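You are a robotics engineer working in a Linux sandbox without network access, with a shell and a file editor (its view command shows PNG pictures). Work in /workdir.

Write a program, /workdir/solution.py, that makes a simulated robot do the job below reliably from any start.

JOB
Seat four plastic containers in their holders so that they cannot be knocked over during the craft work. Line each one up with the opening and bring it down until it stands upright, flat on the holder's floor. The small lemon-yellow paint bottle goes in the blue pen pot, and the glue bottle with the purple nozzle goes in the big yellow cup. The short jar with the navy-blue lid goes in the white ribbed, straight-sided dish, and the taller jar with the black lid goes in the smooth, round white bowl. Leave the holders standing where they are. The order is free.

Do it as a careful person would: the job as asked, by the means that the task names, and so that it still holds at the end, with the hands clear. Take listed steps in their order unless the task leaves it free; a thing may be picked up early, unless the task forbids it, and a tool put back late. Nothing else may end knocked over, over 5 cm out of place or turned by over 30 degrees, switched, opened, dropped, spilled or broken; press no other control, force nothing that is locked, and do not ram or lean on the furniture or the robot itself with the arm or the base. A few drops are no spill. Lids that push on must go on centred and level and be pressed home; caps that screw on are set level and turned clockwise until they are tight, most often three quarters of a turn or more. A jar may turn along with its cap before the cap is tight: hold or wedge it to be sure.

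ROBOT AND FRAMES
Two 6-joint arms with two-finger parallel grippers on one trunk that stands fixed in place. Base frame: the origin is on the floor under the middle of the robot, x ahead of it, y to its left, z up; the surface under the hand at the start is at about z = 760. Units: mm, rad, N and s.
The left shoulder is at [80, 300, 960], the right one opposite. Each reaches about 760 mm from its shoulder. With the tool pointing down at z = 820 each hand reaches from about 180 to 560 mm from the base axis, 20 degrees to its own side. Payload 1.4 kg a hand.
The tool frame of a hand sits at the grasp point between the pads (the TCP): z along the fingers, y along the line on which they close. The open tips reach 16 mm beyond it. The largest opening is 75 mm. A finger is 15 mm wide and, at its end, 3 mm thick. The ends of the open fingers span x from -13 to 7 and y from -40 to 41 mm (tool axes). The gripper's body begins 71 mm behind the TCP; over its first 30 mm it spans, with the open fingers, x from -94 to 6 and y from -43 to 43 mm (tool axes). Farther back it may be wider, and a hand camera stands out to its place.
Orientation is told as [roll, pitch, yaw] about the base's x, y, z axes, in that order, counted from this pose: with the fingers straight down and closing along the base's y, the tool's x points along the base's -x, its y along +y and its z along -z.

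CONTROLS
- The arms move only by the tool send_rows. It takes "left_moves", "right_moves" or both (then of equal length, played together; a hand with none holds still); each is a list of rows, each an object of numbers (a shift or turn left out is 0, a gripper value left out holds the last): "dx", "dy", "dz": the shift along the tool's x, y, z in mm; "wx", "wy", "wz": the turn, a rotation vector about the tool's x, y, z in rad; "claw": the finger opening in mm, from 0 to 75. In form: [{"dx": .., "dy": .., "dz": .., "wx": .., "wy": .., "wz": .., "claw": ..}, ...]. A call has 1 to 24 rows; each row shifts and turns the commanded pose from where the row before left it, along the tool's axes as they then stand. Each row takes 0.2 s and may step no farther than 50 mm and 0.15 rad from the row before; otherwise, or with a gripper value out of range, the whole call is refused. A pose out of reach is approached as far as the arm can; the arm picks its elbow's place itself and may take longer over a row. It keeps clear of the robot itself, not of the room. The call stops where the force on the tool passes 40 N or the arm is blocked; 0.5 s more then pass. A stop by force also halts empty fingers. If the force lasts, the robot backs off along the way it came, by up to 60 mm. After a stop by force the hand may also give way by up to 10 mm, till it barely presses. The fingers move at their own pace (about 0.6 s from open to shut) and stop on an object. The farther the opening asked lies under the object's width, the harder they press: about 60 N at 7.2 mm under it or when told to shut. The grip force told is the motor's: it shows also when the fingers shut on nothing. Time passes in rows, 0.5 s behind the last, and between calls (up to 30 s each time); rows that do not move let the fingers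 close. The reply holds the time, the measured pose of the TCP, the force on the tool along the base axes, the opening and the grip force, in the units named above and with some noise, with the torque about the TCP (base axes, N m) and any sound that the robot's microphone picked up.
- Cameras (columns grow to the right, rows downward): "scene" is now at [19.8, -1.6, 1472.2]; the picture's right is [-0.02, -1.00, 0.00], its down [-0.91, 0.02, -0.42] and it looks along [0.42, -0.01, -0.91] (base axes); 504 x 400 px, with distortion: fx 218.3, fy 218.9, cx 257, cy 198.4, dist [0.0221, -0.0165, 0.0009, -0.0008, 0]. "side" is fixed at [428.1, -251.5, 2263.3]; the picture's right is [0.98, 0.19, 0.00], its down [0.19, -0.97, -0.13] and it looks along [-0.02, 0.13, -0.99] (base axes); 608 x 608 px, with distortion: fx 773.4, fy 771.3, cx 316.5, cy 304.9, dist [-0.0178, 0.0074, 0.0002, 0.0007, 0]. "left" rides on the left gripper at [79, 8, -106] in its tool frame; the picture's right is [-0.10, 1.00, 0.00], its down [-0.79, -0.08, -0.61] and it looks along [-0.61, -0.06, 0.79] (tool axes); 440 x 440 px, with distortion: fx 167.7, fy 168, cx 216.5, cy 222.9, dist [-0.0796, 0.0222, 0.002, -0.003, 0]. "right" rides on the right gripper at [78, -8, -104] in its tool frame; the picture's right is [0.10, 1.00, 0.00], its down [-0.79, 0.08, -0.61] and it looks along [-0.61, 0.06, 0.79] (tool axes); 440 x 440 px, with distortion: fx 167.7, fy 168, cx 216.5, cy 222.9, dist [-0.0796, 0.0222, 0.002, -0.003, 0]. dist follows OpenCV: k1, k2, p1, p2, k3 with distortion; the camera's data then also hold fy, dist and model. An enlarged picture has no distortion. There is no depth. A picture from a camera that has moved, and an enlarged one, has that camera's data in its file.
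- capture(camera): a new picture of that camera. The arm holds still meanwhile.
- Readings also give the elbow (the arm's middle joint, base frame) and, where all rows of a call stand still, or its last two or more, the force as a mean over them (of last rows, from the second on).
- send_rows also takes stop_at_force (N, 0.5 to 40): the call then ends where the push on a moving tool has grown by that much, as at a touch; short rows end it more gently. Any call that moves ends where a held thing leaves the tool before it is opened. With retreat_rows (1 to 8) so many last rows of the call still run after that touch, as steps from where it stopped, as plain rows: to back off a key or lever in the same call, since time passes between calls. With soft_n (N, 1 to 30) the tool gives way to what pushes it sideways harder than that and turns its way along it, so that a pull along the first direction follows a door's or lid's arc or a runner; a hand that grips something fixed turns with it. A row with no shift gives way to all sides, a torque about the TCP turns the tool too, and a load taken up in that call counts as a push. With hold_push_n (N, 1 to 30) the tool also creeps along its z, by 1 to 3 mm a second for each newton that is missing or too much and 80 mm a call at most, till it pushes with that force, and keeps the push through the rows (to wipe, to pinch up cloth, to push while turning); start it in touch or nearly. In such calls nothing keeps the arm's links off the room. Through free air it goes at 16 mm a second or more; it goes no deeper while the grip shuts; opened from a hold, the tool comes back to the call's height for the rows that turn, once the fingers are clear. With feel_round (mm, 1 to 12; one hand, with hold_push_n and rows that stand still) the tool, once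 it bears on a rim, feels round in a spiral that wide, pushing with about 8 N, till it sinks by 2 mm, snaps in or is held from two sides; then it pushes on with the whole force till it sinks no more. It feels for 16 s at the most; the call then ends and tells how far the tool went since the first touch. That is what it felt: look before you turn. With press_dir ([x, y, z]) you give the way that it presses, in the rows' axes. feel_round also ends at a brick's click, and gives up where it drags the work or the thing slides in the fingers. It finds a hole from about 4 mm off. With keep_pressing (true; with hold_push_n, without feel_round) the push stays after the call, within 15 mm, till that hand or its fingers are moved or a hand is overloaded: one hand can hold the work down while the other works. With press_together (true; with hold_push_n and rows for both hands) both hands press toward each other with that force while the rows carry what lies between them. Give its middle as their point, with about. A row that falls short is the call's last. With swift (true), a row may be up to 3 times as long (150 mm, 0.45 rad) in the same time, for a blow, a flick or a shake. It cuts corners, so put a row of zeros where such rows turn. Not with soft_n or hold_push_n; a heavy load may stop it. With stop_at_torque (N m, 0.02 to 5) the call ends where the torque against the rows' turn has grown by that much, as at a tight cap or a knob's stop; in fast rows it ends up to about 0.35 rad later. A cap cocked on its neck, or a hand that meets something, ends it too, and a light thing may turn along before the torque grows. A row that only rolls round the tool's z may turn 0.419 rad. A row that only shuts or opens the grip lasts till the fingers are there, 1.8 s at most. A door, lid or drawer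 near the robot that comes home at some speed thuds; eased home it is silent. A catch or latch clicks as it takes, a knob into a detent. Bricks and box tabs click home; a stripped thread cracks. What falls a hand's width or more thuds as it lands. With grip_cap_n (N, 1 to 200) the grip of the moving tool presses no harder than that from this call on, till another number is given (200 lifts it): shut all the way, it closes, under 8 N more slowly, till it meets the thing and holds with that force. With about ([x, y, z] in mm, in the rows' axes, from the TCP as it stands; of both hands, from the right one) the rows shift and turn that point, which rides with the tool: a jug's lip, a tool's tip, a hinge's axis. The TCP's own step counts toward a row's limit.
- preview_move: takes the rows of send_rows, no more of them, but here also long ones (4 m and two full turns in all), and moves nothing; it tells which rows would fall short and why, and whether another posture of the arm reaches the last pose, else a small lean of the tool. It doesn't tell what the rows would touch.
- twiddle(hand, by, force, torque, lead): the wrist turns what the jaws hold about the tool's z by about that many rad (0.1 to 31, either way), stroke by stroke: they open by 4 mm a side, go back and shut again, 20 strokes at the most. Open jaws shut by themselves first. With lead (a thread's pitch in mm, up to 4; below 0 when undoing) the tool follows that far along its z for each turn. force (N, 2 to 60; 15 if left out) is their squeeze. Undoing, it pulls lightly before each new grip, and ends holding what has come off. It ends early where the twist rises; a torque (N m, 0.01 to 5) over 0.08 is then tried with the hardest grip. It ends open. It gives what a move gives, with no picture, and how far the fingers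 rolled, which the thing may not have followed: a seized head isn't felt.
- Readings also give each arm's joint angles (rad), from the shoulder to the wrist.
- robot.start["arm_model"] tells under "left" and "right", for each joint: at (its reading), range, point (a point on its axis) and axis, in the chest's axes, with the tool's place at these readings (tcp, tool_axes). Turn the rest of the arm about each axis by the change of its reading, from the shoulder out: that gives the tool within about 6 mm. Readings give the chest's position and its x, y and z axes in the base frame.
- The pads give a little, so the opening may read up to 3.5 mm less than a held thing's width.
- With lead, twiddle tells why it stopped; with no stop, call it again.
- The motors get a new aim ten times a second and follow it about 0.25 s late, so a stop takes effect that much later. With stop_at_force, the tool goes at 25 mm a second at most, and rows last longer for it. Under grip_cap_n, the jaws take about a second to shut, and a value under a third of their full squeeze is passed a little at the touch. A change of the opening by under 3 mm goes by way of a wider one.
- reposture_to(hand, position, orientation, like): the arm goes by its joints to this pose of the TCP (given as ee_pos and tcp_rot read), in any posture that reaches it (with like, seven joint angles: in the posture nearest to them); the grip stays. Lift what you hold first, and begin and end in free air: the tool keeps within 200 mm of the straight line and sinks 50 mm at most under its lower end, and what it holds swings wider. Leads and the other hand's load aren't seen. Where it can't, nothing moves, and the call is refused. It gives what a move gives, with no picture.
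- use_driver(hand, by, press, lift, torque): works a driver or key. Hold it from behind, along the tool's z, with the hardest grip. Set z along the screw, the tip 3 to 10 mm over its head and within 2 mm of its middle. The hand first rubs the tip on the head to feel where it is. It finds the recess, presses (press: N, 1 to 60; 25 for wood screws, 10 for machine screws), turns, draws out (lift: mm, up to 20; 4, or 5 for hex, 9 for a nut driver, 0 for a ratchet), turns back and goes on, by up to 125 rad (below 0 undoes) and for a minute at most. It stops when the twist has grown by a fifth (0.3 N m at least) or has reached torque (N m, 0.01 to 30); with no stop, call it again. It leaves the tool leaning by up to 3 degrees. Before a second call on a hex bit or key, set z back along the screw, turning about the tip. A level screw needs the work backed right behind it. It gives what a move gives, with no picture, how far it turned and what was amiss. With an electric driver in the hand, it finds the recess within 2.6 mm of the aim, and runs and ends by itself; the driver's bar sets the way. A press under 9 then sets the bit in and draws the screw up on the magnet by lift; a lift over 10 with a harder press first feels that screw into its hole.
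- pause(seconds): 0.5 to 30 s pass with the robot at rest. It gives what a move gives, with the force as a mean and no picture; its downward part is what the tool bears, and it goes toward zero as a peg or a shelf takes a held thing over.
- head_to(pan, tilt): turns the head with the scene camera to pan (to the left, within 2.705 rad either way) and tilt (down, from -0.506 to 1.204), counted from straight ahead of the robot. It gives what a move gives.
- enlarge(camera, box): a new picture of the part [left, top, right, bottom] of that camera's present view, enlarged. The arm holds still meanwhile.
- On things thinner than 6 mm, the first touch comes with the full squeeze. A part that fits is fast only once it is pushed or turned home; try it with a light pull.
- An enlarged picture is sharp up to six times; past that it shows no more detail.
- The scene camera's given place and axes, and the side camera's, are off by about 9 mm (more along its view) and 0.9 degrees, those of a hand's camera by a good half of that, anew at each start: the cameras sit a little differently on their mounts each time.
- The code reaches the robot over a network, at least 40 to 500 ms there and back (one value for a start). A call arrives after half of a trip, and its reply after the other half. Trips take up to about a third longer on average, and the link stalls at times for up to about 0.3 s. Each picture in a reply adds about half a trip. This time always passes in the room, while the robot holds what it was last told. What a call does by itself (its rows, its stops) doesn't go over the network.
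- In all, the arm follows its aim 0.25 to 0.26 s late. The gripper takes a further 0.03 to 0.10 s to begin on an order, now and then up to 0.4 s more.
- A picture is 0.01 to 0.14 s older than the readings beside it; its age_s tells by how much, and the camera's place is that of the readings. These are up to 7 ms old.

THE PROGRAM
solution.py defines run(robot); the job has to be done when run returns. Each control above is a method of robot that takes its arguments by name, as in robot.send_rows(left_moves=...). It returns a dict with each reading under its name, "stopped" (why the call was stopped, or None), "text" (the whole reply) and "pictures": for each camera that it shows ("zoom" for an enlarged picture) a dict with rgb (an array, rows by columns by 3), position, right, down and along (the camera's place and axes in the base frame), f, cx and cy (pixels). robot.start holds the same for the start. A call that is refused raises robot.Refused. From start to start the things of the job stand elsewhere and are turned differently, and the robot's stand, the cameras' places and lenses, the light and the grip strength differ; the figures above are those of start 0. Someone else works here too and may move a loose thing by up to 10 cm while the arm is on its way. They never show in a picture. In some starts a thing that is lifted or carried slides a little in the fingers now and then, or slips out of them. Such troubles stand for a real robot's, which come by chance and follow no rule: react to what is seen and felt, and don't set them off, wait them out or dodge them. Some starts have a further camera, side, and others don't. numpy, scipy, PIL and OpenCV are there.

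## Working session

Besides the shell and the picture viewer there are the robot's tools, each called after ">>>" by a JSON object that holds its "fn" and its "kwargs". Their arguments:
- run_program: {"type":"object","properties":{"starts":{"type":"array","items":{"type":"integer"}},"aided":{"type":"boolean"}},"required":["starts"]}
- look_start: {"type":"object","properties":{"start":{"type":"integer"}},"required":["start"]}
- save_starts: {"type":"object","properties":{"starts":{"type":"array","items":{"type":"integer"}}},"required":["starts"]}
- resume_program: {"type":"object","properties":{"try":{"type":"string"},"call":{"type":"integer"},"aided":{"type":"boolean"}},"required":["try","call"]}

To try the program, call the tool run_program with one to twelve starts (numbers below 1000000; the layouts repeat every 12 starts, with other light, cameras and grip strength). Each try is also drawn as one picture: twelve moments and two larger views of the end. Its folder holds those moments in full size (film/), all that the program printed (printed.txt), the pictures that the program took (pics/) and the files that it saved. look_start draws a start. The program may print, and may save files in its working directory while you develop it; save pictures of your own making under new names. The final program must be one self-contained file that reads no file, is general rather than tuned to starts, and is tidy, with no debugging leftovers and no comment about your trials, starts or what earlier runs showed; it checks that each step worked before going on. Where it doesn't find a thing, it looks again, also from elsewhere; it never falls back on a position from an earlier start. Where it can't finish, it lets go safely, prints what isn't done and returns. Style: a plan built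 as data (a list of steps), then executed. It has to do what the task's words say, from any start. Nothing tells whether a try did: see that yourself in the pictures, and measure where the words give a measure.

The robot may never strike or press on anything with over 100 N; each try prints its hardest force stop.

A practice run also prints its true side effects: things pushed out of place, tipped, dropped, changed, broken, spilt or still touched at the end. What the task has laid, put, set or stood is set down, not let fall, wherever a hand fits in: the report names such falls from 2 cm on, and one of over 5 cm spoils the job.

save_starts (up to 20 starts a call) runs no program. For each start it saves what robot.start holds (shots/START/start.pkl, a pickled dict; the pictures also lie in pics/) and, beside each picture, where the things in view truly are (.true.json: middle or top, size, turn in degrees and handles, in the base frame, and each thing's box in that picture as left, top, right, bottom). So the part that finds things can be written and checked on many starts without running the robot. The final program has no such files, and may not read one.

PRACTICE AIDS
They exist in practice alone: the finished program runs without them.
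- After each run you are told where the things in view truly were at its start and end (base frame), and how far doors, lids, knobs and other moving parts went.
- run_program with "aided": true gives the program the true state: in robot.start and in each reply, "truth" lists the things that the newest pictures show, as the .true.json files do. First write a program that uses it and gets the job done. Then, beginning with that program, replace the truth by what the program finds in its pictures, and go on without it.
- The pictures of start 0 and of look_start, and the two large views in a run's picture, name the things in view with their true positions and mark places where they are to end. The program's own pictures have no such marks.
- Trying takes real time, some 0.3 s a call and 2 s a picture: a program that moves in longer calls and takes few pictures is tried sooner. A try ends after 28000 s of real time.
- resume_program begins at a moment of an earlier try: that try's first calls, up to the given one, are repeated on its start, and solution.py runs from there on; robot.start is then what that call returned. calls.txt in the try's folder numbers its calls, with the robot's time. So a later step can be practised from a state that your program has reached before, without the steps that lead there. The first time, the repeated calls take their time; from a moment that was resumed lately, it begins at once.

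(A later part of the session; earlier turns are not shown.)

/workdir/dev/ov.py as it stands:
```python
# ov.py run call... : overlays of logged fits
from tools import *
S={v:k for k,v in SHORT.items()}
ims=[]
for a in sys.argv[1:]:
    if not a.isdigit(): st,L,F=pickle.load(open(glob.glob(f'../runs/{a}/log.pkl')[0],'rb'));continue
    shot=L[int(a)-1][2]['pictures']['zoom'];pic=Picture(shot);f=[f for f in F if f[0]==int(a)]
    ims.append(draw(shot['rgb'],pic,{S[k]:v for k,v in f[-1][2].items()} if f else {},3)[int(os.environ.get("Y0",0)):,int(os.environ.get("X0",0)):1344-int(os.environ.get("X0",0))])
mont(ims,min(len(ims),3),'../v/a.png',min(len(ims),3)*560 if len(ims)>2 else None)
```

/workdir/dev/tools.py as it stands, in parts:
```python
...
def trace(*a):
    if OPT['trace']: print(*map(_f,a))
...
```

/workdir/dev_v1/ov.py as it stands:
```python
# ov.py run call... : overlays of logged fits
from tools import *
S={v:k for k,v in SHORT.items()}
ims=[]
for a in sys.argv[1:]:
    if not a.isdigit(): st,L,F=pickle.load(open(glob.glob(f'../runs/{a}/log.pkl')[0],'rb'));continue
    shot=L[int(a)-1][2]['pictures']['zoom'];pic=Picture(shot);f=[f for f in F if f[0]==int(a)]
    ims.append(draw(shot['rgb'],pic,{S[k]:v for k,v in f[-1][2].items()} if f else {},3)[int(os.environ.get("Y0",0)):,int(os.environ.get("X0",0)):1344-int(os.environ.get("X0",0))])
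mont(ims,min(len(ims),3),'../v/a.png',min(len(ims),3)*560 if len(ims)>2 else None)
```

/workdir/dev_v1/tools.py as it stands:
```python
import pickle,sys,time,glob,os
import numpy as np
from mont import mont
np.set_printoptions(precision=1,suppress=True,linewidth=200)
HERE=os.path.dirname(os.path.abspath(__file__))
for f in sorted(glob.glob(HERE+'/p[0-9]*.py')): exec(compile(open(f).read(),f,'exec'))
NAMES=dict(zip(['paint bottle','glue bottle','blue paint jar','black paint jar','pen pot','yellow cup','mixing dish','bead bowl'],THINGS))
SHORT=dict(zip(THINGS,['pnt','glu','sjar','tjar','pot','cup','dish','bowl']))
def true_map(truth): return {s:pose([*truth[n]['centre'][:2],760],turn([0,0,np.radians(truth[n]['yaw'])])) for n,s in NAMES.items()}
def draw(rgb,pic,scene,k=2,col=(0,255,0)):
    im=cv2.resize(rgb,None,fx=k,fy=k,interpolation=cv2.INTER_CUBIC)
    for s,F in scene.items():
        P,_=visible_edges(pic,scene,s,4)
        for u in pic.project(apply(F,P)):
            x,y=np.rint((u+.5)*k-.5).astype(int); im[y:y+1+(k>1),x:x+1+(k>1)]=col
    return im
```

>>> {"fn": "run_program", "kwargs": {"starts": [20,21,22,23,24,26,27,28,29,30], "aided": true}}

```text
start 20: the program ran to its end; ended at 299 s after 141 calls; force stops 0; side effects: none; picture: runs/015_start20/film.png
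truly, at the start (base frame, mm): paint bottle middle [561.0, 46.0, 806.0], turned -157.0 degrees; pen pot middle [483.0, -67.0, 809.0], turned -44.0 degrees; blue paint jar middle [430.0, 180.0, 788.0], turned -90.0 degrees; mixing dish middle [550.0, 159.0, 783.0], turned -15.0 degrees; glue bottle middle [412.0, 35.0, 847.0], turned -15.0 degrees; yellow cup middle [527.0, -252.0, 835.0], turned 58.0 degrees; black paint jar middle [402.0, 345.0, 804.0], turned 144.0 degrees; bead bowl middle [543.0, 421.0, 785.0], turned 102.0 degrees; black paint lid middle [402.0, 345.0, 845.0], turned 144.0 degrees; blue paint lid middle [430.0, 180.0, 813.0], turned -90.0 degrees; bottle cap middle [561.0, 46.0, 848.0], turned -157.0 degrees; small wooden heart middle [679.0, 460.0, 763.0], turned -80.0 degrees; pine plaque middle [730.0, 320.0, 766.0], turned -90.0 degrees; fine brush middle [749.0, 191.0, 764.0], turned -2.0 degrees; wooden star middle [743.0, 526.0, 763.0], turned -70.0 degrees; wide brush middle [760.0, 146.0, 765.0], turned 2.0 degrees
truly, at the end (base frame, mm): paint bottle middle [485.0, -69.0, 810.0], turned -172.0 degrees; pen pot middle [483.0, -67.0, 809.0], turned -44.0 degrees; blue paint jar middle [552.0, 160.0, 796.0], turned -96.0 degrees; mixing dish middle [550.0, 159.0, 783.0], turned -15.0 degrees; glue bottle middle [527.0, -252.0, 883.0], turned -49.0 degrees; yellow cup middle [527.0, -252.0, 835.0], turned 59.0 degrees; black paint jar middle [543.0, 421.0, 818.0], turned 148.0 degrees; bead bowl middle [543.0, 421.0, 785.0], turned 103.0 degrees; black paint lid middle [543.0, 421.0, 859.0], turned 148.0 degrees

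start 21: the program ran to its end; ended at 342 s after 165 calls; force stops 0; side effects: none; picture: runs/015_start21/film.png
truly, at the start (base frame, mm): paint bottle middle [454.0, 39.0, 806.0], turned 167.0 degrees; pen pot middle [503.0, -84.0, 809.0], turned -159.0 degrees; blue paint jar middle [430.0, 180.0, 788.0], turned -90.0 degrees; mixing dish middle [561.0, 43.0, 783.0], turned 91.0 degrees; glue bottle middle [497.0, -193.0, 847.0], turned 52.0 degrees; yellow cup middle [514.0, -344.0, 835.0], turned -111.0 degrees; black paint jar middle [440.0, 444.0, 804.0], turned 134.0 degrees; bead bowl middle [444.0, 302.0, 785.0], turned 101.0 degrees; blue paint lid middle [430.0, 180.0, 813.0], turned -90.0 degrees; black paint lid middle [440.0, 444.0, 845.0], turned 134.0 degrees; bottle cap middle [454.0, 39.0, 848.0], turned 167.0 degrees; small wooden heart middle [679.0, 460.0, 763.0], turned -80.0 degrees; pine plaque middle [730.0, 320.0, 766.0], turned -90.0 degrees; fine brush middle [749.0, 191.0, 764.0], turned -2.0 degrees; wide brush middle [760.0, 146.0, 765.0], turned 2.0 degrees
truly, at the end (base frame, mm): paint bottle middle [506.0, -83.0, 810.0], turned 151.0 degrees; pen pot middle [503.0, -84.0, 809.0], turned -159.0 degrees; blue paint jar middle [563.0, 43.0, 796.0], turned -110.0 degrees; mixing dish middle [561.0, 43.0, 783.0], turned 91.0 degrees; glue bottle middle [515.0, -345.0, 883.0], turned 29.0 degrees; yellow cup middle [515.0, -344.0, 835.0], turned -111.0 degrees; black paint jar middle [444.0, 302.0, 818.0], turned 118.0 degrees; bead bowl middle [444.0, 302.0, 785.0], turned 101.0 degrees; black paint lid middle [444.0, 301.0, 859.0], turned 118.0 degrees
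lift: the jar with the navy-blue lid slipped out of the fingers

start 22: the program ran to its end; ended at 310 s after 185 calls; force stops 0; side effects: none; picture: runs/015_start22/film.png
truly, at the start (base frame, mm): paint bottle middle [446.0, 20.0, 806.0], turned -152.0 degrees; pen pot middle [599.0, -116.0, 809.0], turned 164.0 degrees; blue paint jar middle [480.0, 130.0, 788.0], turned -90.0 degrees; mixing dish middle [595.0, 69.0, 783.0], turned -174.0 degrees; glue bottle middle [462.0, -124.0, 847.0], turned -125.0 degrees; yellow cup middle [466.0, -295.0, 835.0], turned -9.0 degrees; black paint jar middle [458.0, 283.0, 804.0], turned -21.0 degrees; bead bowl middle [595.0, 237.0, 785.0], turned 20.0 degrees; black paint lid middle [458.0, 283.0, 845.0], turned -21.0 degrees; blue paint lid middle [480.0, 130.0, 813.0], turned -90.0 degrees; bottle cap middle [446.0, 20.0, 848.0], turned -152.0 degrees; small wooden heart middle [729.0, 410.0, 763.0], turned -80.0 degrees; pine plaque middle [780.0, 270.0, 766.0], turned -90.0 degrees; wooden star middle [793.0, 476.0, 763.0], turned -70.0 degrees
truly, at the end (base frame, mm): paint bottle middle [605.0, -115.0, 810.0], turned -168.0 degrees; pen pot middle [599.0, -116.0, 809.0], turned 164.0 degrees; blue paint jar middle [596.0, 68.0, 796.0], turned -80.0 degrees; mixing dish middle [595.0, 69.0, 783.0], turned -174.0 degrees; glue bottle middle [467.0, -295.0, 883.0], turned -153.0 degrees; yellow cup middle [466.0, -295.0, 835.0], turned -9.0 degrees; black paint jar middle [595.0, 237.0, 818.0], turned -27.0 degrees; bead bowl middle [595.0, 237.0, 785.0], turned 20.0 degrees
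lift: the jar with the black lid slipped out of the fingers
lift: the jar with the navy-blue lid slipped out of the fingers

start 23: the program ran to its end; ended at 253 s after 141 calls; force stops 0; side effects: none; picture: runs/015_start23/film.png
truly, at the start (base frame, mm): paint bottle middle [393.0, -36.0, 806.0], turned 156.0 degrees; pen pot middle [535.0, -67.0, 809.0], turned -29.0 degrees; blue paint jar middle [430.0, 130.0, 788.0], turned -90.0 degrees; mixing dish middle [544.0, 56.0, 783.0], turned -70.0 degrees; glue bottle middle [403.0, -256.0, 847.0], turned -31.0 degrees; yellow cup middle [537.0, -286.0, 835.0], turned -173.0 degrees; black paint jar middle [427.0, 382.0, 804.0], turned 3.0 degrees; bead bowl middle [603.0, 286.0, 785.0], turned -96.0 degrees; black paint lid middle [427.0, 382.0, 845.0], turned 3.0 degrees; blue paint lid middle [430.0, 130.0, 813.0], turned -90.0 degrees; bottle cap middle [393.0, -36.0, 848.0], turned 156.0 degrees; small wooden heart middle [679.0, 410.0, 763.0], turned -80.0 degrees; pine plaque middle [730.0, 270.0, 766.0], turned -90.0 degrees; fine brush middle [749.0, 141.0, 764.0], turned -2.0 degrees; wooden tag middle [810.0, 420.0, 763.0], turned -102.0 degrees
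truly, at the end (base frame, mm): paint bottle middle [536.0, -66.0, 810.0], turned 140.0 degrees; pen pot middle [535.0, -67.0, 809.0], turned -29.0 degrees; blue paint jar middle [546.0, 56.0, 796.0], turned -96.0 degrees; mixing dish middle [544.0, 56.0, 783.0], turned -70.0 degrees; glue bottle middle [540.0, -286.0, 883.0], turned -39.0 degrees; yellow cup middle [541.0, -286.0, 835.0], turned -174.0 degrees; black paint jar middle [603.0, 286.0, 818.0], turned -13.0 degrees; bead bowl middle [603.0, 286.0, 785.0], turned -96.0 degrees

start 24: the program ran to its end; ended at 253 s after 152 calls; force stops 0; side effects: none; picture: runs/015_start24/film.png
truly, at the start (base frame, mm): paint bottle middle [423.0, 22.0, 806.0], turned 131.0 degrees; pen pot middle [552.0, -121.0, 809.0], turned 76.0 degrees; blue paint jar middle [430.0, 130.0, 788.0], turned -90.0 degrees; mixing dish middle [549.0, 76.0, 783.0], turned 47.0 degrees; glue bottle middle [390.0, -71.0, 847.0], turned 177.0 degrees; yellow cup middle [514.0, -398.0, 835.0], turned 78.0 degrees; black paint jar middle [408.0, 361.0, 804.0], turned -92.0 degrees; bead bowl middle [575.0, 293.0, 785.0], turned -85.0 degrees; black paint lid middle [408.0, 361.0, 845.0], turned -92.0 degrees; blue paint lid middle [430.0, 130.0, 813.0], turned -90.0 degrees; bottle cap middle [423.0, 22.0, 848.0], turned 131.0 degrees; small wooden heart middle [679.0, 410.0, 763.0], turned -80.0 degrees; pine plaque middle [730.0, 270.0, 766.0], turned -90.0 degrees; wooden star middle [743.0, 476.0, 763.0], turned -70.0 degrees; fine brush middle [749.0, 141.0, 764.0], turned -2.0 degrees; slatted wooden heart middle [829.0, -218.0, 764.0], turned 154.0 degrees
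truly, at the end (base frame, mm): paint bottle middle [557.0, -120.0, 810.0], turned 105.0 degrees; pen pot middle [552.0, -121.0, 809.0], turned 76.0 degrees; blue paint jar middle [551.0, 73.0, 796.0], turned -86.0 degrees; mixing dish middle [549.0, 76.0, 783.0], turned 48.0 degrees; glue bottle middle [515.0, -399.0, 884.0], turned 131.0 degrees; yellow cup middle [515.0, -398.0, 835.0], turned 77.0 degrees; black paint jar middle [575.0, 293.0, 818.0], turned -107.0 degrees; bead bowl middle [575.0, 293.0, 785.0], turned -85.0 degrees

start 26: the program ran to its end; ended at 245 s after 148 calls; force stops 0; side effects: none; picture: runs/015_start26/film.png
truly, at the start (base frame, mm): paint bottle middle [531.0, -54.0, 806.0], turned -102.0 degrees; pen pot middle [618.0, -137.0, 809.0], turned 177.0 degrees; blue paint jar middle [480.0, 130.0, 788.0], turned -90.0 degrees; mixing dish middle [600.0, 87.0, 783.0], turned -127.0 degrees; glue bottle middle [427.0, -143.0, 847.0], turned 141.0 degrees; yellow cup middle [581.0, -336.0, 835.0], turned -60.0 degrees; black paint jar middle [491.0, 310.0, 804.0], turned -88.0 degrees; bead bowl middle [622.0, 241.0, 785.0], turned -76.0 degrees; black paint lid middle [491.0, 310.0, 845.0], turned -88.0 degrees; blue paint lid middle [480.0, 130.0, 813.0], turned -90.0 degrees; bottle cap middle [531.0, -54.0, 848.0], turned -102.0 degrees; small wooden heart middle [729.0, 410.0, 763.0], turned -80.0 degrees; pine plaque middle [780.0, 270.0, 766.0], turned -90.0 degrees
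truly, at the end (base frame, mm): paint bottle middle [622.0, -136.0, 810.0], turned -108.0 degrees; pen pot middle [618.0, -137.0, 809.0], turned 177.0 degrees; blue paint jar middle [603.0, 87.0, 796.0], turned -86.0 degrees; mixing dish middle [600.0, 87.0, 783.0], turned -127.0 degrees; glue bottle middle [583.0, -337.0, 884.0], turned 121.0 degrees; yellow cup middle [584.0, -337.0, 835.0], turned -60.0 degrees; black paint jar middle [622.0, 241.0, 818.0], turned -104.0 degrees; bead bowl middle [622.0, 241.0, 785.0], turned -76.0 degrees

start 27: the program ran to its end; ended at 271 s after 138 calls; force stops 0; side effects: none; picture: runs/015_start27/film.png
truly, at the start (base frame, mm): paint bottle middle [441.0, 8.0, 806.0], turned -36.0 degrees; pen pot middle [592.0, -109.0, 809.0], turned 48.0 degrees; blue paint jar middle [480.0, 130.0, 788.0], turned -90.0 degrees; mixing dish middle [624.0, 110.0, 783.0], turned -127.0 degrees; glue bottle middle [573.0, -228.0, 847.0], turned -148.0 degrees; yellow cup middle [549.0, -379.0, 835.0], turned -173.0 degrees; black paint jar middle [481.0, 395.0, 804.0], turned -51.0 degrees; bead bowl middle [487.0, 269.0, 785.0], turned -175.0 degrees; black paint lid middle [481.0, 395.0, 845.0], turned -51.0 degrees; blue paint lid middle [480.0, 130.0, 813.0], turned -90.0 degrees; bottle cap middle [441.0, 8.0, 848.0], turned -36.0 degrees; small wooden heart middle [729.0, 410.0, 763.0], turned -80.0 degrees; pine plaque middle [780.0, 270.0, 766.0], turned -90.0 degrees; wooden star middle [793.0, 476.0, 763.0], turned -70.0 degrees
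truly, at the end (base frame, mm): paint bottle middle [592.0, -108.0, 810.0], turned -49.0 degrees; pen pot middle [592.0, -109.0, 809.0], turned 48.0 degrees; blue paint jar middle [624.0, 111.0, 796.0], turned -85.0 degrees; mixing dish middle [624.0, 110.0, 783.0], turned -127.0 degrees; glue bottle middle [551.0, -380.0, 883.0], turned -164.0 degrees; yellow cup middle [551.0, -379.0, 835.0], turned -172.0 degrees; black paint jar middle [487.0, 269.0, 818.0], turned -67.0 degrees; bead bowl middle [487.0, 269.0, 785.0], turned -175.0 degrees

start 28: the program ran to its end; ended at 285 s after 143 calls; force stops 0; side effects: none; picture: runs/015_start28/film.png
truly, at the start (base frame, mm): paint bottle middle [451.0, -109.0, 806.0], turned 32.0 degrees; pen pot middle [545.0, -131.0, 809.0], turned -64.0 degrees; blue paint jar middle [430.0, 80.0, 788.0], turned -90.0 degrees; mixing dish middle [538.0, 21.0, 783.0], turned -162.0 degrees; glue bottle middle [407.0, -208.0, 847.0], turned -38.0 degrees; yellow cup middle [475.0, -350.0, 835.0], turned -84.0 degrees; black paint jar middle [438.0, 199.0, 804.0], turned 9.0 degrees; bead bowl middle [566.0, 275.0, 785.0], turned -73.0 degrees; black paint lid middle [438.0, 199.0, 845.0], turned 9.0 degrees; blue paint lid middle [430.0, 80.0, 813.0], turned -90.0 degrees; bottle cap middle [451.0, -109.0, 848.0], turned 32.0 degrees; small wooden heart middle [679.0, 360.0, 763.0], turned -80.0 degrees; pine plaque middle [730.0, 220.0, 766.0], turned -90.0 degrees; wooden star middle [743.0, 426.0, 763.0], turned -70.0 degrees; fine brush middle [749.0, 91.0, 764.0], turned -2.0 degrees; wooden tag middle [810.0, 370.0, 763.0], turned -102.0 degrees
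truly, at the end (base frame, mm): paint bottle middle [545.0, -132.0, 810.0], turned 26.0 degrees; pen pot middle [545.0, -131.0, 809.0], turned -64.0 degrees; blue paint jar middle [539.0, 20.0, 796.0], turned -106.0 degrees; mixing dish middle [538.0, 21.0, 783.0], turned -161.0 degrees; glue bottle middle [478.0, -351.0, 883.0], turned -66.0 degrees; yellow cup middle [478.0, -351.0, 835.0], turned -84.0 degrees; black paint jar middle [566.0, 275.0, 818.0], turned 23.0 degrees; bead bowl middle [566.0, 275.0, 785.0], turned -73.0 degrees

start 29: the program ran to its end; ended at 244 s after 141 calls; force stops 0; side effects: none; picture: runs/015_start29/film.png
truly, at the start (base frame, mm): paint bottle middle [399.0, -18.0, 806.0], turned -168.0 degrees; pen pot middle [529.0, -35.0, 809.0], turned 70.0 degrees; blue paint jar middle [430.0, 130.0, 788.0], turned -90.0 degrees; mixing dish middle [562.0, 111.0, 783.0], turned -118.0 degrees; glue bottle middle [386.0, -239.0, 847.0], turned -89.0 degrees; yellow cup middle [475.0, -354.0, 835.0], turned -177.0 degrees; black paint jar middle [445.0, 328.0, 804.0], turned -141.0 degrees; bead bowl middle [568.0, 299.0, 785.0], turned 4.0 degrees; black paint lid middle [445.0, 328.0, 845.0], turned -141.0 degrees; blue paint lid middle [430.0, 130.0, 813.0], turned -90.0 degrees; bottle cap middle [399.0, -18.0, 848.0], turned -168.0 degrees; small wooden heart middle [679.0, 410.0, 763.0], turned -80.0 degrees; pine plaque middle [730.0, 270.0, 766.0], turned -90.0 degrees; wooden star middle [743.0, 476.0, 763.0], turned -70.0 degrees; fine brush middle [749.0, 141.0, 764.0], turned -2.0 degrees; wooden tag middle [810.0, 420.0, 763.0], turned -102.0 degrees
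truly, at the end (base frame, mm): paint bottle middle [534.0, -32.0, 810.0], turned -174.0 degrees; pen pot middle [529.0, -35.0, 809.0], turned 70.0 degrees; blue paint jar middle [562.0, 112.0, 796.0], turned -86.0 degrees; mixing dish middle [562.0, 111.0, 783.0], turned -118.0 degrees; glue bottle middle [476.0, -355.0, 883.0], turned -105.0 degrees; yellow cup middle [476.0, -354.0, 835.0], turned -177.0 degrees; black paint jar middle [568.0, 299.0, 818.0], turned -147.0 degrees; bead bowl middle [568.0, 299.0, 785.0], turned 4.0 degrees

start 30: the program ran to its end; ended at 285 s after 146 calls; force stops 0; side effects: none; picture: runs/015_start30/film.png
truly, at the start (base frame, mm): paint bottle middle [427.0, 44.0, 806.0], turned 130.0 degrees; pen pot middle [600.0, -157.0, 809.0], turned -52.0 degrees; blue paint jar middle [480.0, 130.0, 788.0], turned -90.0 degrees; mixing dish middle [623.0, 125.0, 783.0], turned -76.0 degrees; glue bottle middle [468.0, -115.0, 847.0], turned -45.0 degrees; yellow cup middle [530.0, -317.0, 835.0], turned -18.0 degrees; black paint jar middle [442.0, 307.0, 804.0], turned 46.0 degrees; bead bowl middle [603.0, 360.0, 785.0], turned 51.0 degrees; black paint lid middle [442.0, 307.0, 845.0], turned 46.0 degrees; blue paint lid middle [480.0, 130.0, 813.0], turned -90.0 degrees; bottle cap middle [427.0, 44.0, 848.0], turned 130.0 degrees; small wooden heart middle [729.0, 410.0, 763.0], turned -80.0 degrees; pine plaque middle [780.0, 270.0, 766.0], turned -90.0 degrees; wooden star middle [793.0, 476.0, 763.0], turned -70.0 degrees
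truly, at the end (base frame, mm): paint bottle middle [603.0, -157.0, 810.0], turned 104.0 degrees; pen pot middle [600.0, -157.0, 809.0], turned -52.0 degrees; blue paint jar middle [625.0, 125.0, 796.0], turned -86.0 degrees; mixing dish middle [623.0, 125.0, 783.0], turned -76.0 degrees; glue bottle middle [530.0, -317.0, 884.0], turned -71.0 degrees; yellow cup middle [531.0, -317.0, 835.0], turned -18.0 degrees; black paint jar middle [603.0, 360.0, 818.0], turned 60.0 degrees; bead bowl middle [603.0, 360.0, 785.0], turned 51.0 degrees
```

```bash
cd /workdir/runs; grep -E "TROUBLE|slid|relocated|TEXT|STOP" 015_*/trace.txt | cut -c1-190; grep -B7 -A8 TROUBLE 015_start2[12]/trace.txt | cut -d- -f2- | cut -c1-150 | grep -v -E "survey|CLEAR|SURVEY"
```

```text
015_start21/trace.txt:[118]       STOP stopped in row 8 (left hand): the held thing left the tool; the commanded pose is now the measured one
015_start21/trace.txt:[118] TROUBLE the jar with the navy-blue lid slipped out of the fingers
015_start21/trace.txt:[139]   track slid [-2.5  1.7  2.2] [-0.6 -0.7 -0. ] sjar=0.64 sjar=0.47 167
015_start21/trace.txt:[147]   track slid [ 2.6 -0.3 -3.2] [ 0.4  0.7 -0.2] sjar=0.87 sjar=0.67 128
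015_start22/trace.txt:[33]   track slid [ 6.6 -0.   0.9] [-0.   1.4  0.4] glu=0.83 glu=0.23 125
015_start22/trace.txt:[90]       STOP stopped in row 10 (left hand): the held thing left the tool; the commanded pose is now the measured one
015_start22/trace.txt:[90] TROUBLE the jar with the black lid slipped out of the fingers
015_start22/trace.txt:[139]       STOP stopped in row 9 (left hand): the held thing left the tool; the commanded pose is now the measured one
015_start22/trace.txt:[139] TROUBLE the jar with the navy-blue lid slipped out of the fingers
015_start22/trace.txt:[162]   track slid [-3.4  0.9  3.5] [-0.4 -0.7  0. ] sjar=0.65 sjar=0.49 170
015_start22/trace.txt:[169]   track slid [ 2.8  0.6 -3.7] [-0.3  0.2  0. ] sjar=0.86 sjar=0.66 125
015_start24/trace.txt:[134]   track slid [1.  0.2 1.1] [ 0.   3.5 -0.1] sjar=0.88 sjar=0.71 119
015_start27/trace.txt:[117]   relocated dish None
015_start29/trace.txt:[85]   relocated bowl [705.1 357.  760. ]
015_start29/trace.txt:[119]   relocated dish None
015_start30/trace.txt:[131]   track slid [ 1.5 -0.  -0.3] [-0.1  2.6  0.1] sjar=0.86 sjar=0.64 110
[116]   table [ 2.8 -5.4 -0. ] [-2.5 -0.2 -2. ] bowl=0.77 dish=0.73 sjar=0.76
[116]  miss [-0.9 -0.1 -1.8] [-0.1 -0.   0.1] 1.25 74.90
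[117]       TRUE sjar [430.0, 181.0, 788.0] 0 
[117]  closed 55.90 59.70
[117] LIFT sjar
[118]       TRUE sjar [432.0, 173.0, 788.0] 0 
[118]       STOP stopped in row 8 (left hand): the held thing left the tool; the commanded pose is now the measured one
blue lid slipped out of the fingers
[118] RELEASE None
[120] WITHDRAW None
[126] FIND sjar
[126] CHOOSE sjar
-
[87]    edge [-1.3 -0.2 -0.7] [0.1 0.3 0.1] 1.34 [-0.3 -0.3  1.3  3.6 -1.5  2.1]
[88]   table [-8.1 -2.   2. ] [ 1.1 -0.8 -1.6] bowl=0.63 dish=0.78 tjar=0.77 sjar=0.67
[88]  miss [-0.6  0.2 -1.3] [0.2 0.3 0. ] 0.91 74.90
[89]  closed 62.30 56.60
[89] LIFT tjar
[90]       TRUE tjar [459.0, 282.0, 804.0] 0 
[90]       STOP stopped in row 10 (left hand): the held thing left the tool; the commanded pose is now the measured one
015_start22/trace.txt:[90] TROUBLE the jar with the black lid slipped out of the fingers
[90] RELEASE None
[92] WITHDRAW None
[98] FIND tjar
[98] CHOOSE tjar
-
[136]    edge [-1.4 -0.1 -0.6] [-0.   0.1 -0.1] 1.41 [-1.7 -1.4  4.4 -1.1  1.5 -3.1]
[137]   table [-8.3 -2.1  1.1] [ 1.  -0.3 -1.4] pot=0.98 bowl=0.83 dish=0.65 sjar=0.74
[137]  miss [-1.2  0.7 -0.2] [-0.  -0.  -0.1] 1.37 74.90
[138]  closed 56.50 55.60
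[138] LIFT sjar
[139]       TRUE sjar [485.0, 133.0, 788.0] 0 
[139]       STOP stopped in row 9 (left hand): the held thing left the tool; the commanded pose is now the measured one
blue lid slipped out of the fingers
[139] RELEASE None
[141] WITHDRAW None
[147] FIND sjar
[147] CHOOSE sjar
```

```bash
cd /workdir/runs && grep -E "^\[(8[0-9]|11[5-9])\].*(table|reloc|miss)" 015_start29/trace.txt | cut -c1-150; grep -E "^\[(13[6-9]|14[0-9])\].*(table|reloc|miss|track|TRUE)" 015_start21/trace.txt | cut -c1-150; cd ../dev; python3 ov.py 015_start29 85 015_start21 139 147
```

```text
[80]   table [16.3 -4.7  6.3] [ 0.3 -1.2  0.6] bowl=0.56 dish=0.68 tjar=0.69 sjar=0.59
[83]   table [16.5 -6.2  5.6] [ 0.3 -1.4  0.6] bowl=0.55 dish=0.69 tjar=0.63
[83]  miss [-1.4 -1.8 -1.8] [-0.1  0.   0. ] 2.41 75.00
[85]   table [16.8 -6.2  5.2] [ 0.3 -1.5  0.6] bowl=0.20 dish=0.67 tjar=0.66
[85]   relocated bowl [705.1 357.  760. ]
[85]   table [16.7 -6.2  5.2] [ 0.3 -1.6  0.6] bowl=0.42 dish=0.67 tjar=0.67
[85]  miss [-0.8  0.  -0.2] [-0.2 -0.2 -0.1] 0.77 75.00
[88]   table [16.6 -6.2  4.2] [ 0.3 -1.6  0.6] bowl=0.50 dish=0.65
[116]   table [15.9 -9.   5.4] [ 0.2 -1.6  1.3] pot=0.82 bowl=0.63 dish=0.59 sjar=0.66
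[116]  miss [ 0.   0.5 -0.1] [0.  0.1 0. ] 0.50 75.00
[119]   table [16.  -8.4  4.2] [ 0.3 -1.5  1.2] cup=0.77 pot=0.92 bowl=0.60 dish=0.26
[119]   relocated dish None
[136]   table [ 3.9 -6.2 -0.1] [-2.7  0.  -2.1] pot=0.85 bowl=0.68 dish=0.82 tjar=0.60 sjar=0.77
[136]  miss [-1.5  0.8 -1. ] [-0.  -0.1  0.1] 1.77 74.60
[137]       TRUE sjar [432.0, 174.0, 788.0] 0 
[138]       TRUE sjar [433.0, 174.0, 812.0] 0 
[139]   track slid [-2.5  1.7  2.2] [-0.6 -0.7 -0. ] sjar=0.64 sjar=0.47 167
[139]   table [ 3.3 -6.4 -1.3] [-2.5  0.  -2.1] pot=0.78 bowl=0.74 dish=0.80 tjar=0.64
[140]       TRUE sjar [563.0, 47.0, 864.0] 0 
[141]   track stay [ 0.1  0.1 -0.1] [-0.1 -0.   0. ] sjar=0.66 sjar=0.66 165
[141]   table [ 4.9 -5.  -1.7] [-2.4  0.9 -2.2] pot=0.87 dish=0.59
[142]       TRUE sjar [559.0, 46.0, 844.0] 0 
[143]       TRUE sjar [557.0, 46.0, 842.0] 1 
[144]   track stay [ 0.1  0.1 -0.1] [-0.  -0.1  0. ] sjar=0.65 sjar=0.65 165
[144]   table [ 5.  -5.1 -2.3] [-2.5  1.  -2.2] pot=0.88 dish=0.60
[144]  miss [ 0.2  1.  -1.1] [-0.   0.2 -0.1] 1.21 56.40
[145]       TRUE sjar [559.0, 44.0, 816.0] 0 
[146]       TRUE sjar [557.0, 44.0, 812.0] 1 
[147]   track slid [ 2.6 -0.3 -3.2] [ 0.4  0.7 -0.2] sjar=0.87 sjar=0.67 128
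[147]   table [ 4.9 -5.8 -2. ] [-2.5  1.  -2.2] pot=0.83 dish=0.57
[147]  miss [-3.   0.7  1.7] [ 0.6  0.5 -0.3] 3.65 56.40
[148]       TRUE sjar [563.0, 42.0, 814.0] 1 
[149]       TRUE sjar [560.0, 44.0, 811.0] 0 
```

View /workdir/v/a.png

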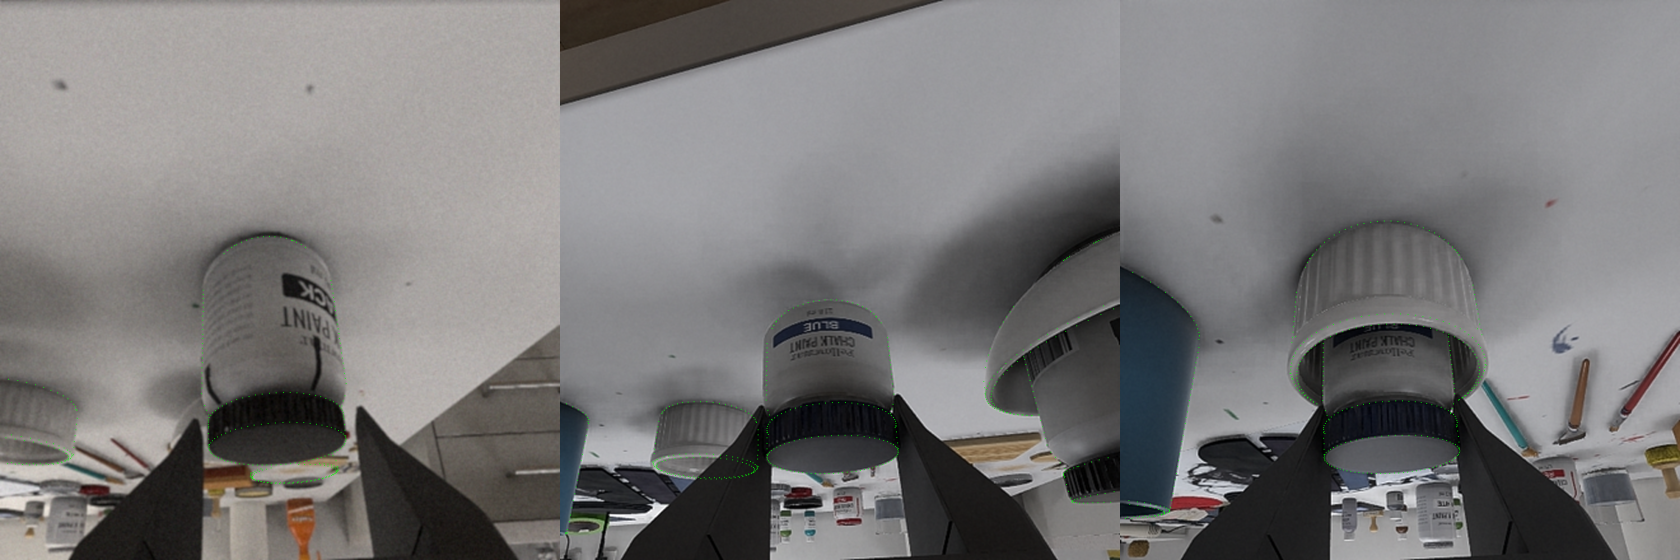

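```bash
cd /workdir/dev && cat > moved.py <<'E'
# things that changed place while not held
import re,sys,glob,numpy as np
for f in sorted(sum([glob.glob(f'../runs/{a}/trace.txt') for a in sys.argv[1:]],[])):
    last={};held=None;step=''
    for l in open(f):
        m=re.match(r'\[(\d+)\] ([A-Z_]+) (\w+)$',l)
        if m:
            step=m[2]+' '+m[3]
            if m[2]=='LIFT': held=m[3]
            if m[2] in('CHOOSE',): held=None
        m=re.match(r'\[(\d+)\] +TRUE (\w+) (\[.*\]) (\d+)',l)
        if m:
            p=np.array(eval(m[3]))
            if m[2] in last and m[2]!=held and np.linalg.norm(p-last[m[2]])>6: print(f.split('/')[2],m[1],step,m[2],last[m[2]],p,m[4])
            last[m[2]]=p
E
python3 moved.py '01[1-5]_*'
```

```text
(no output)
```

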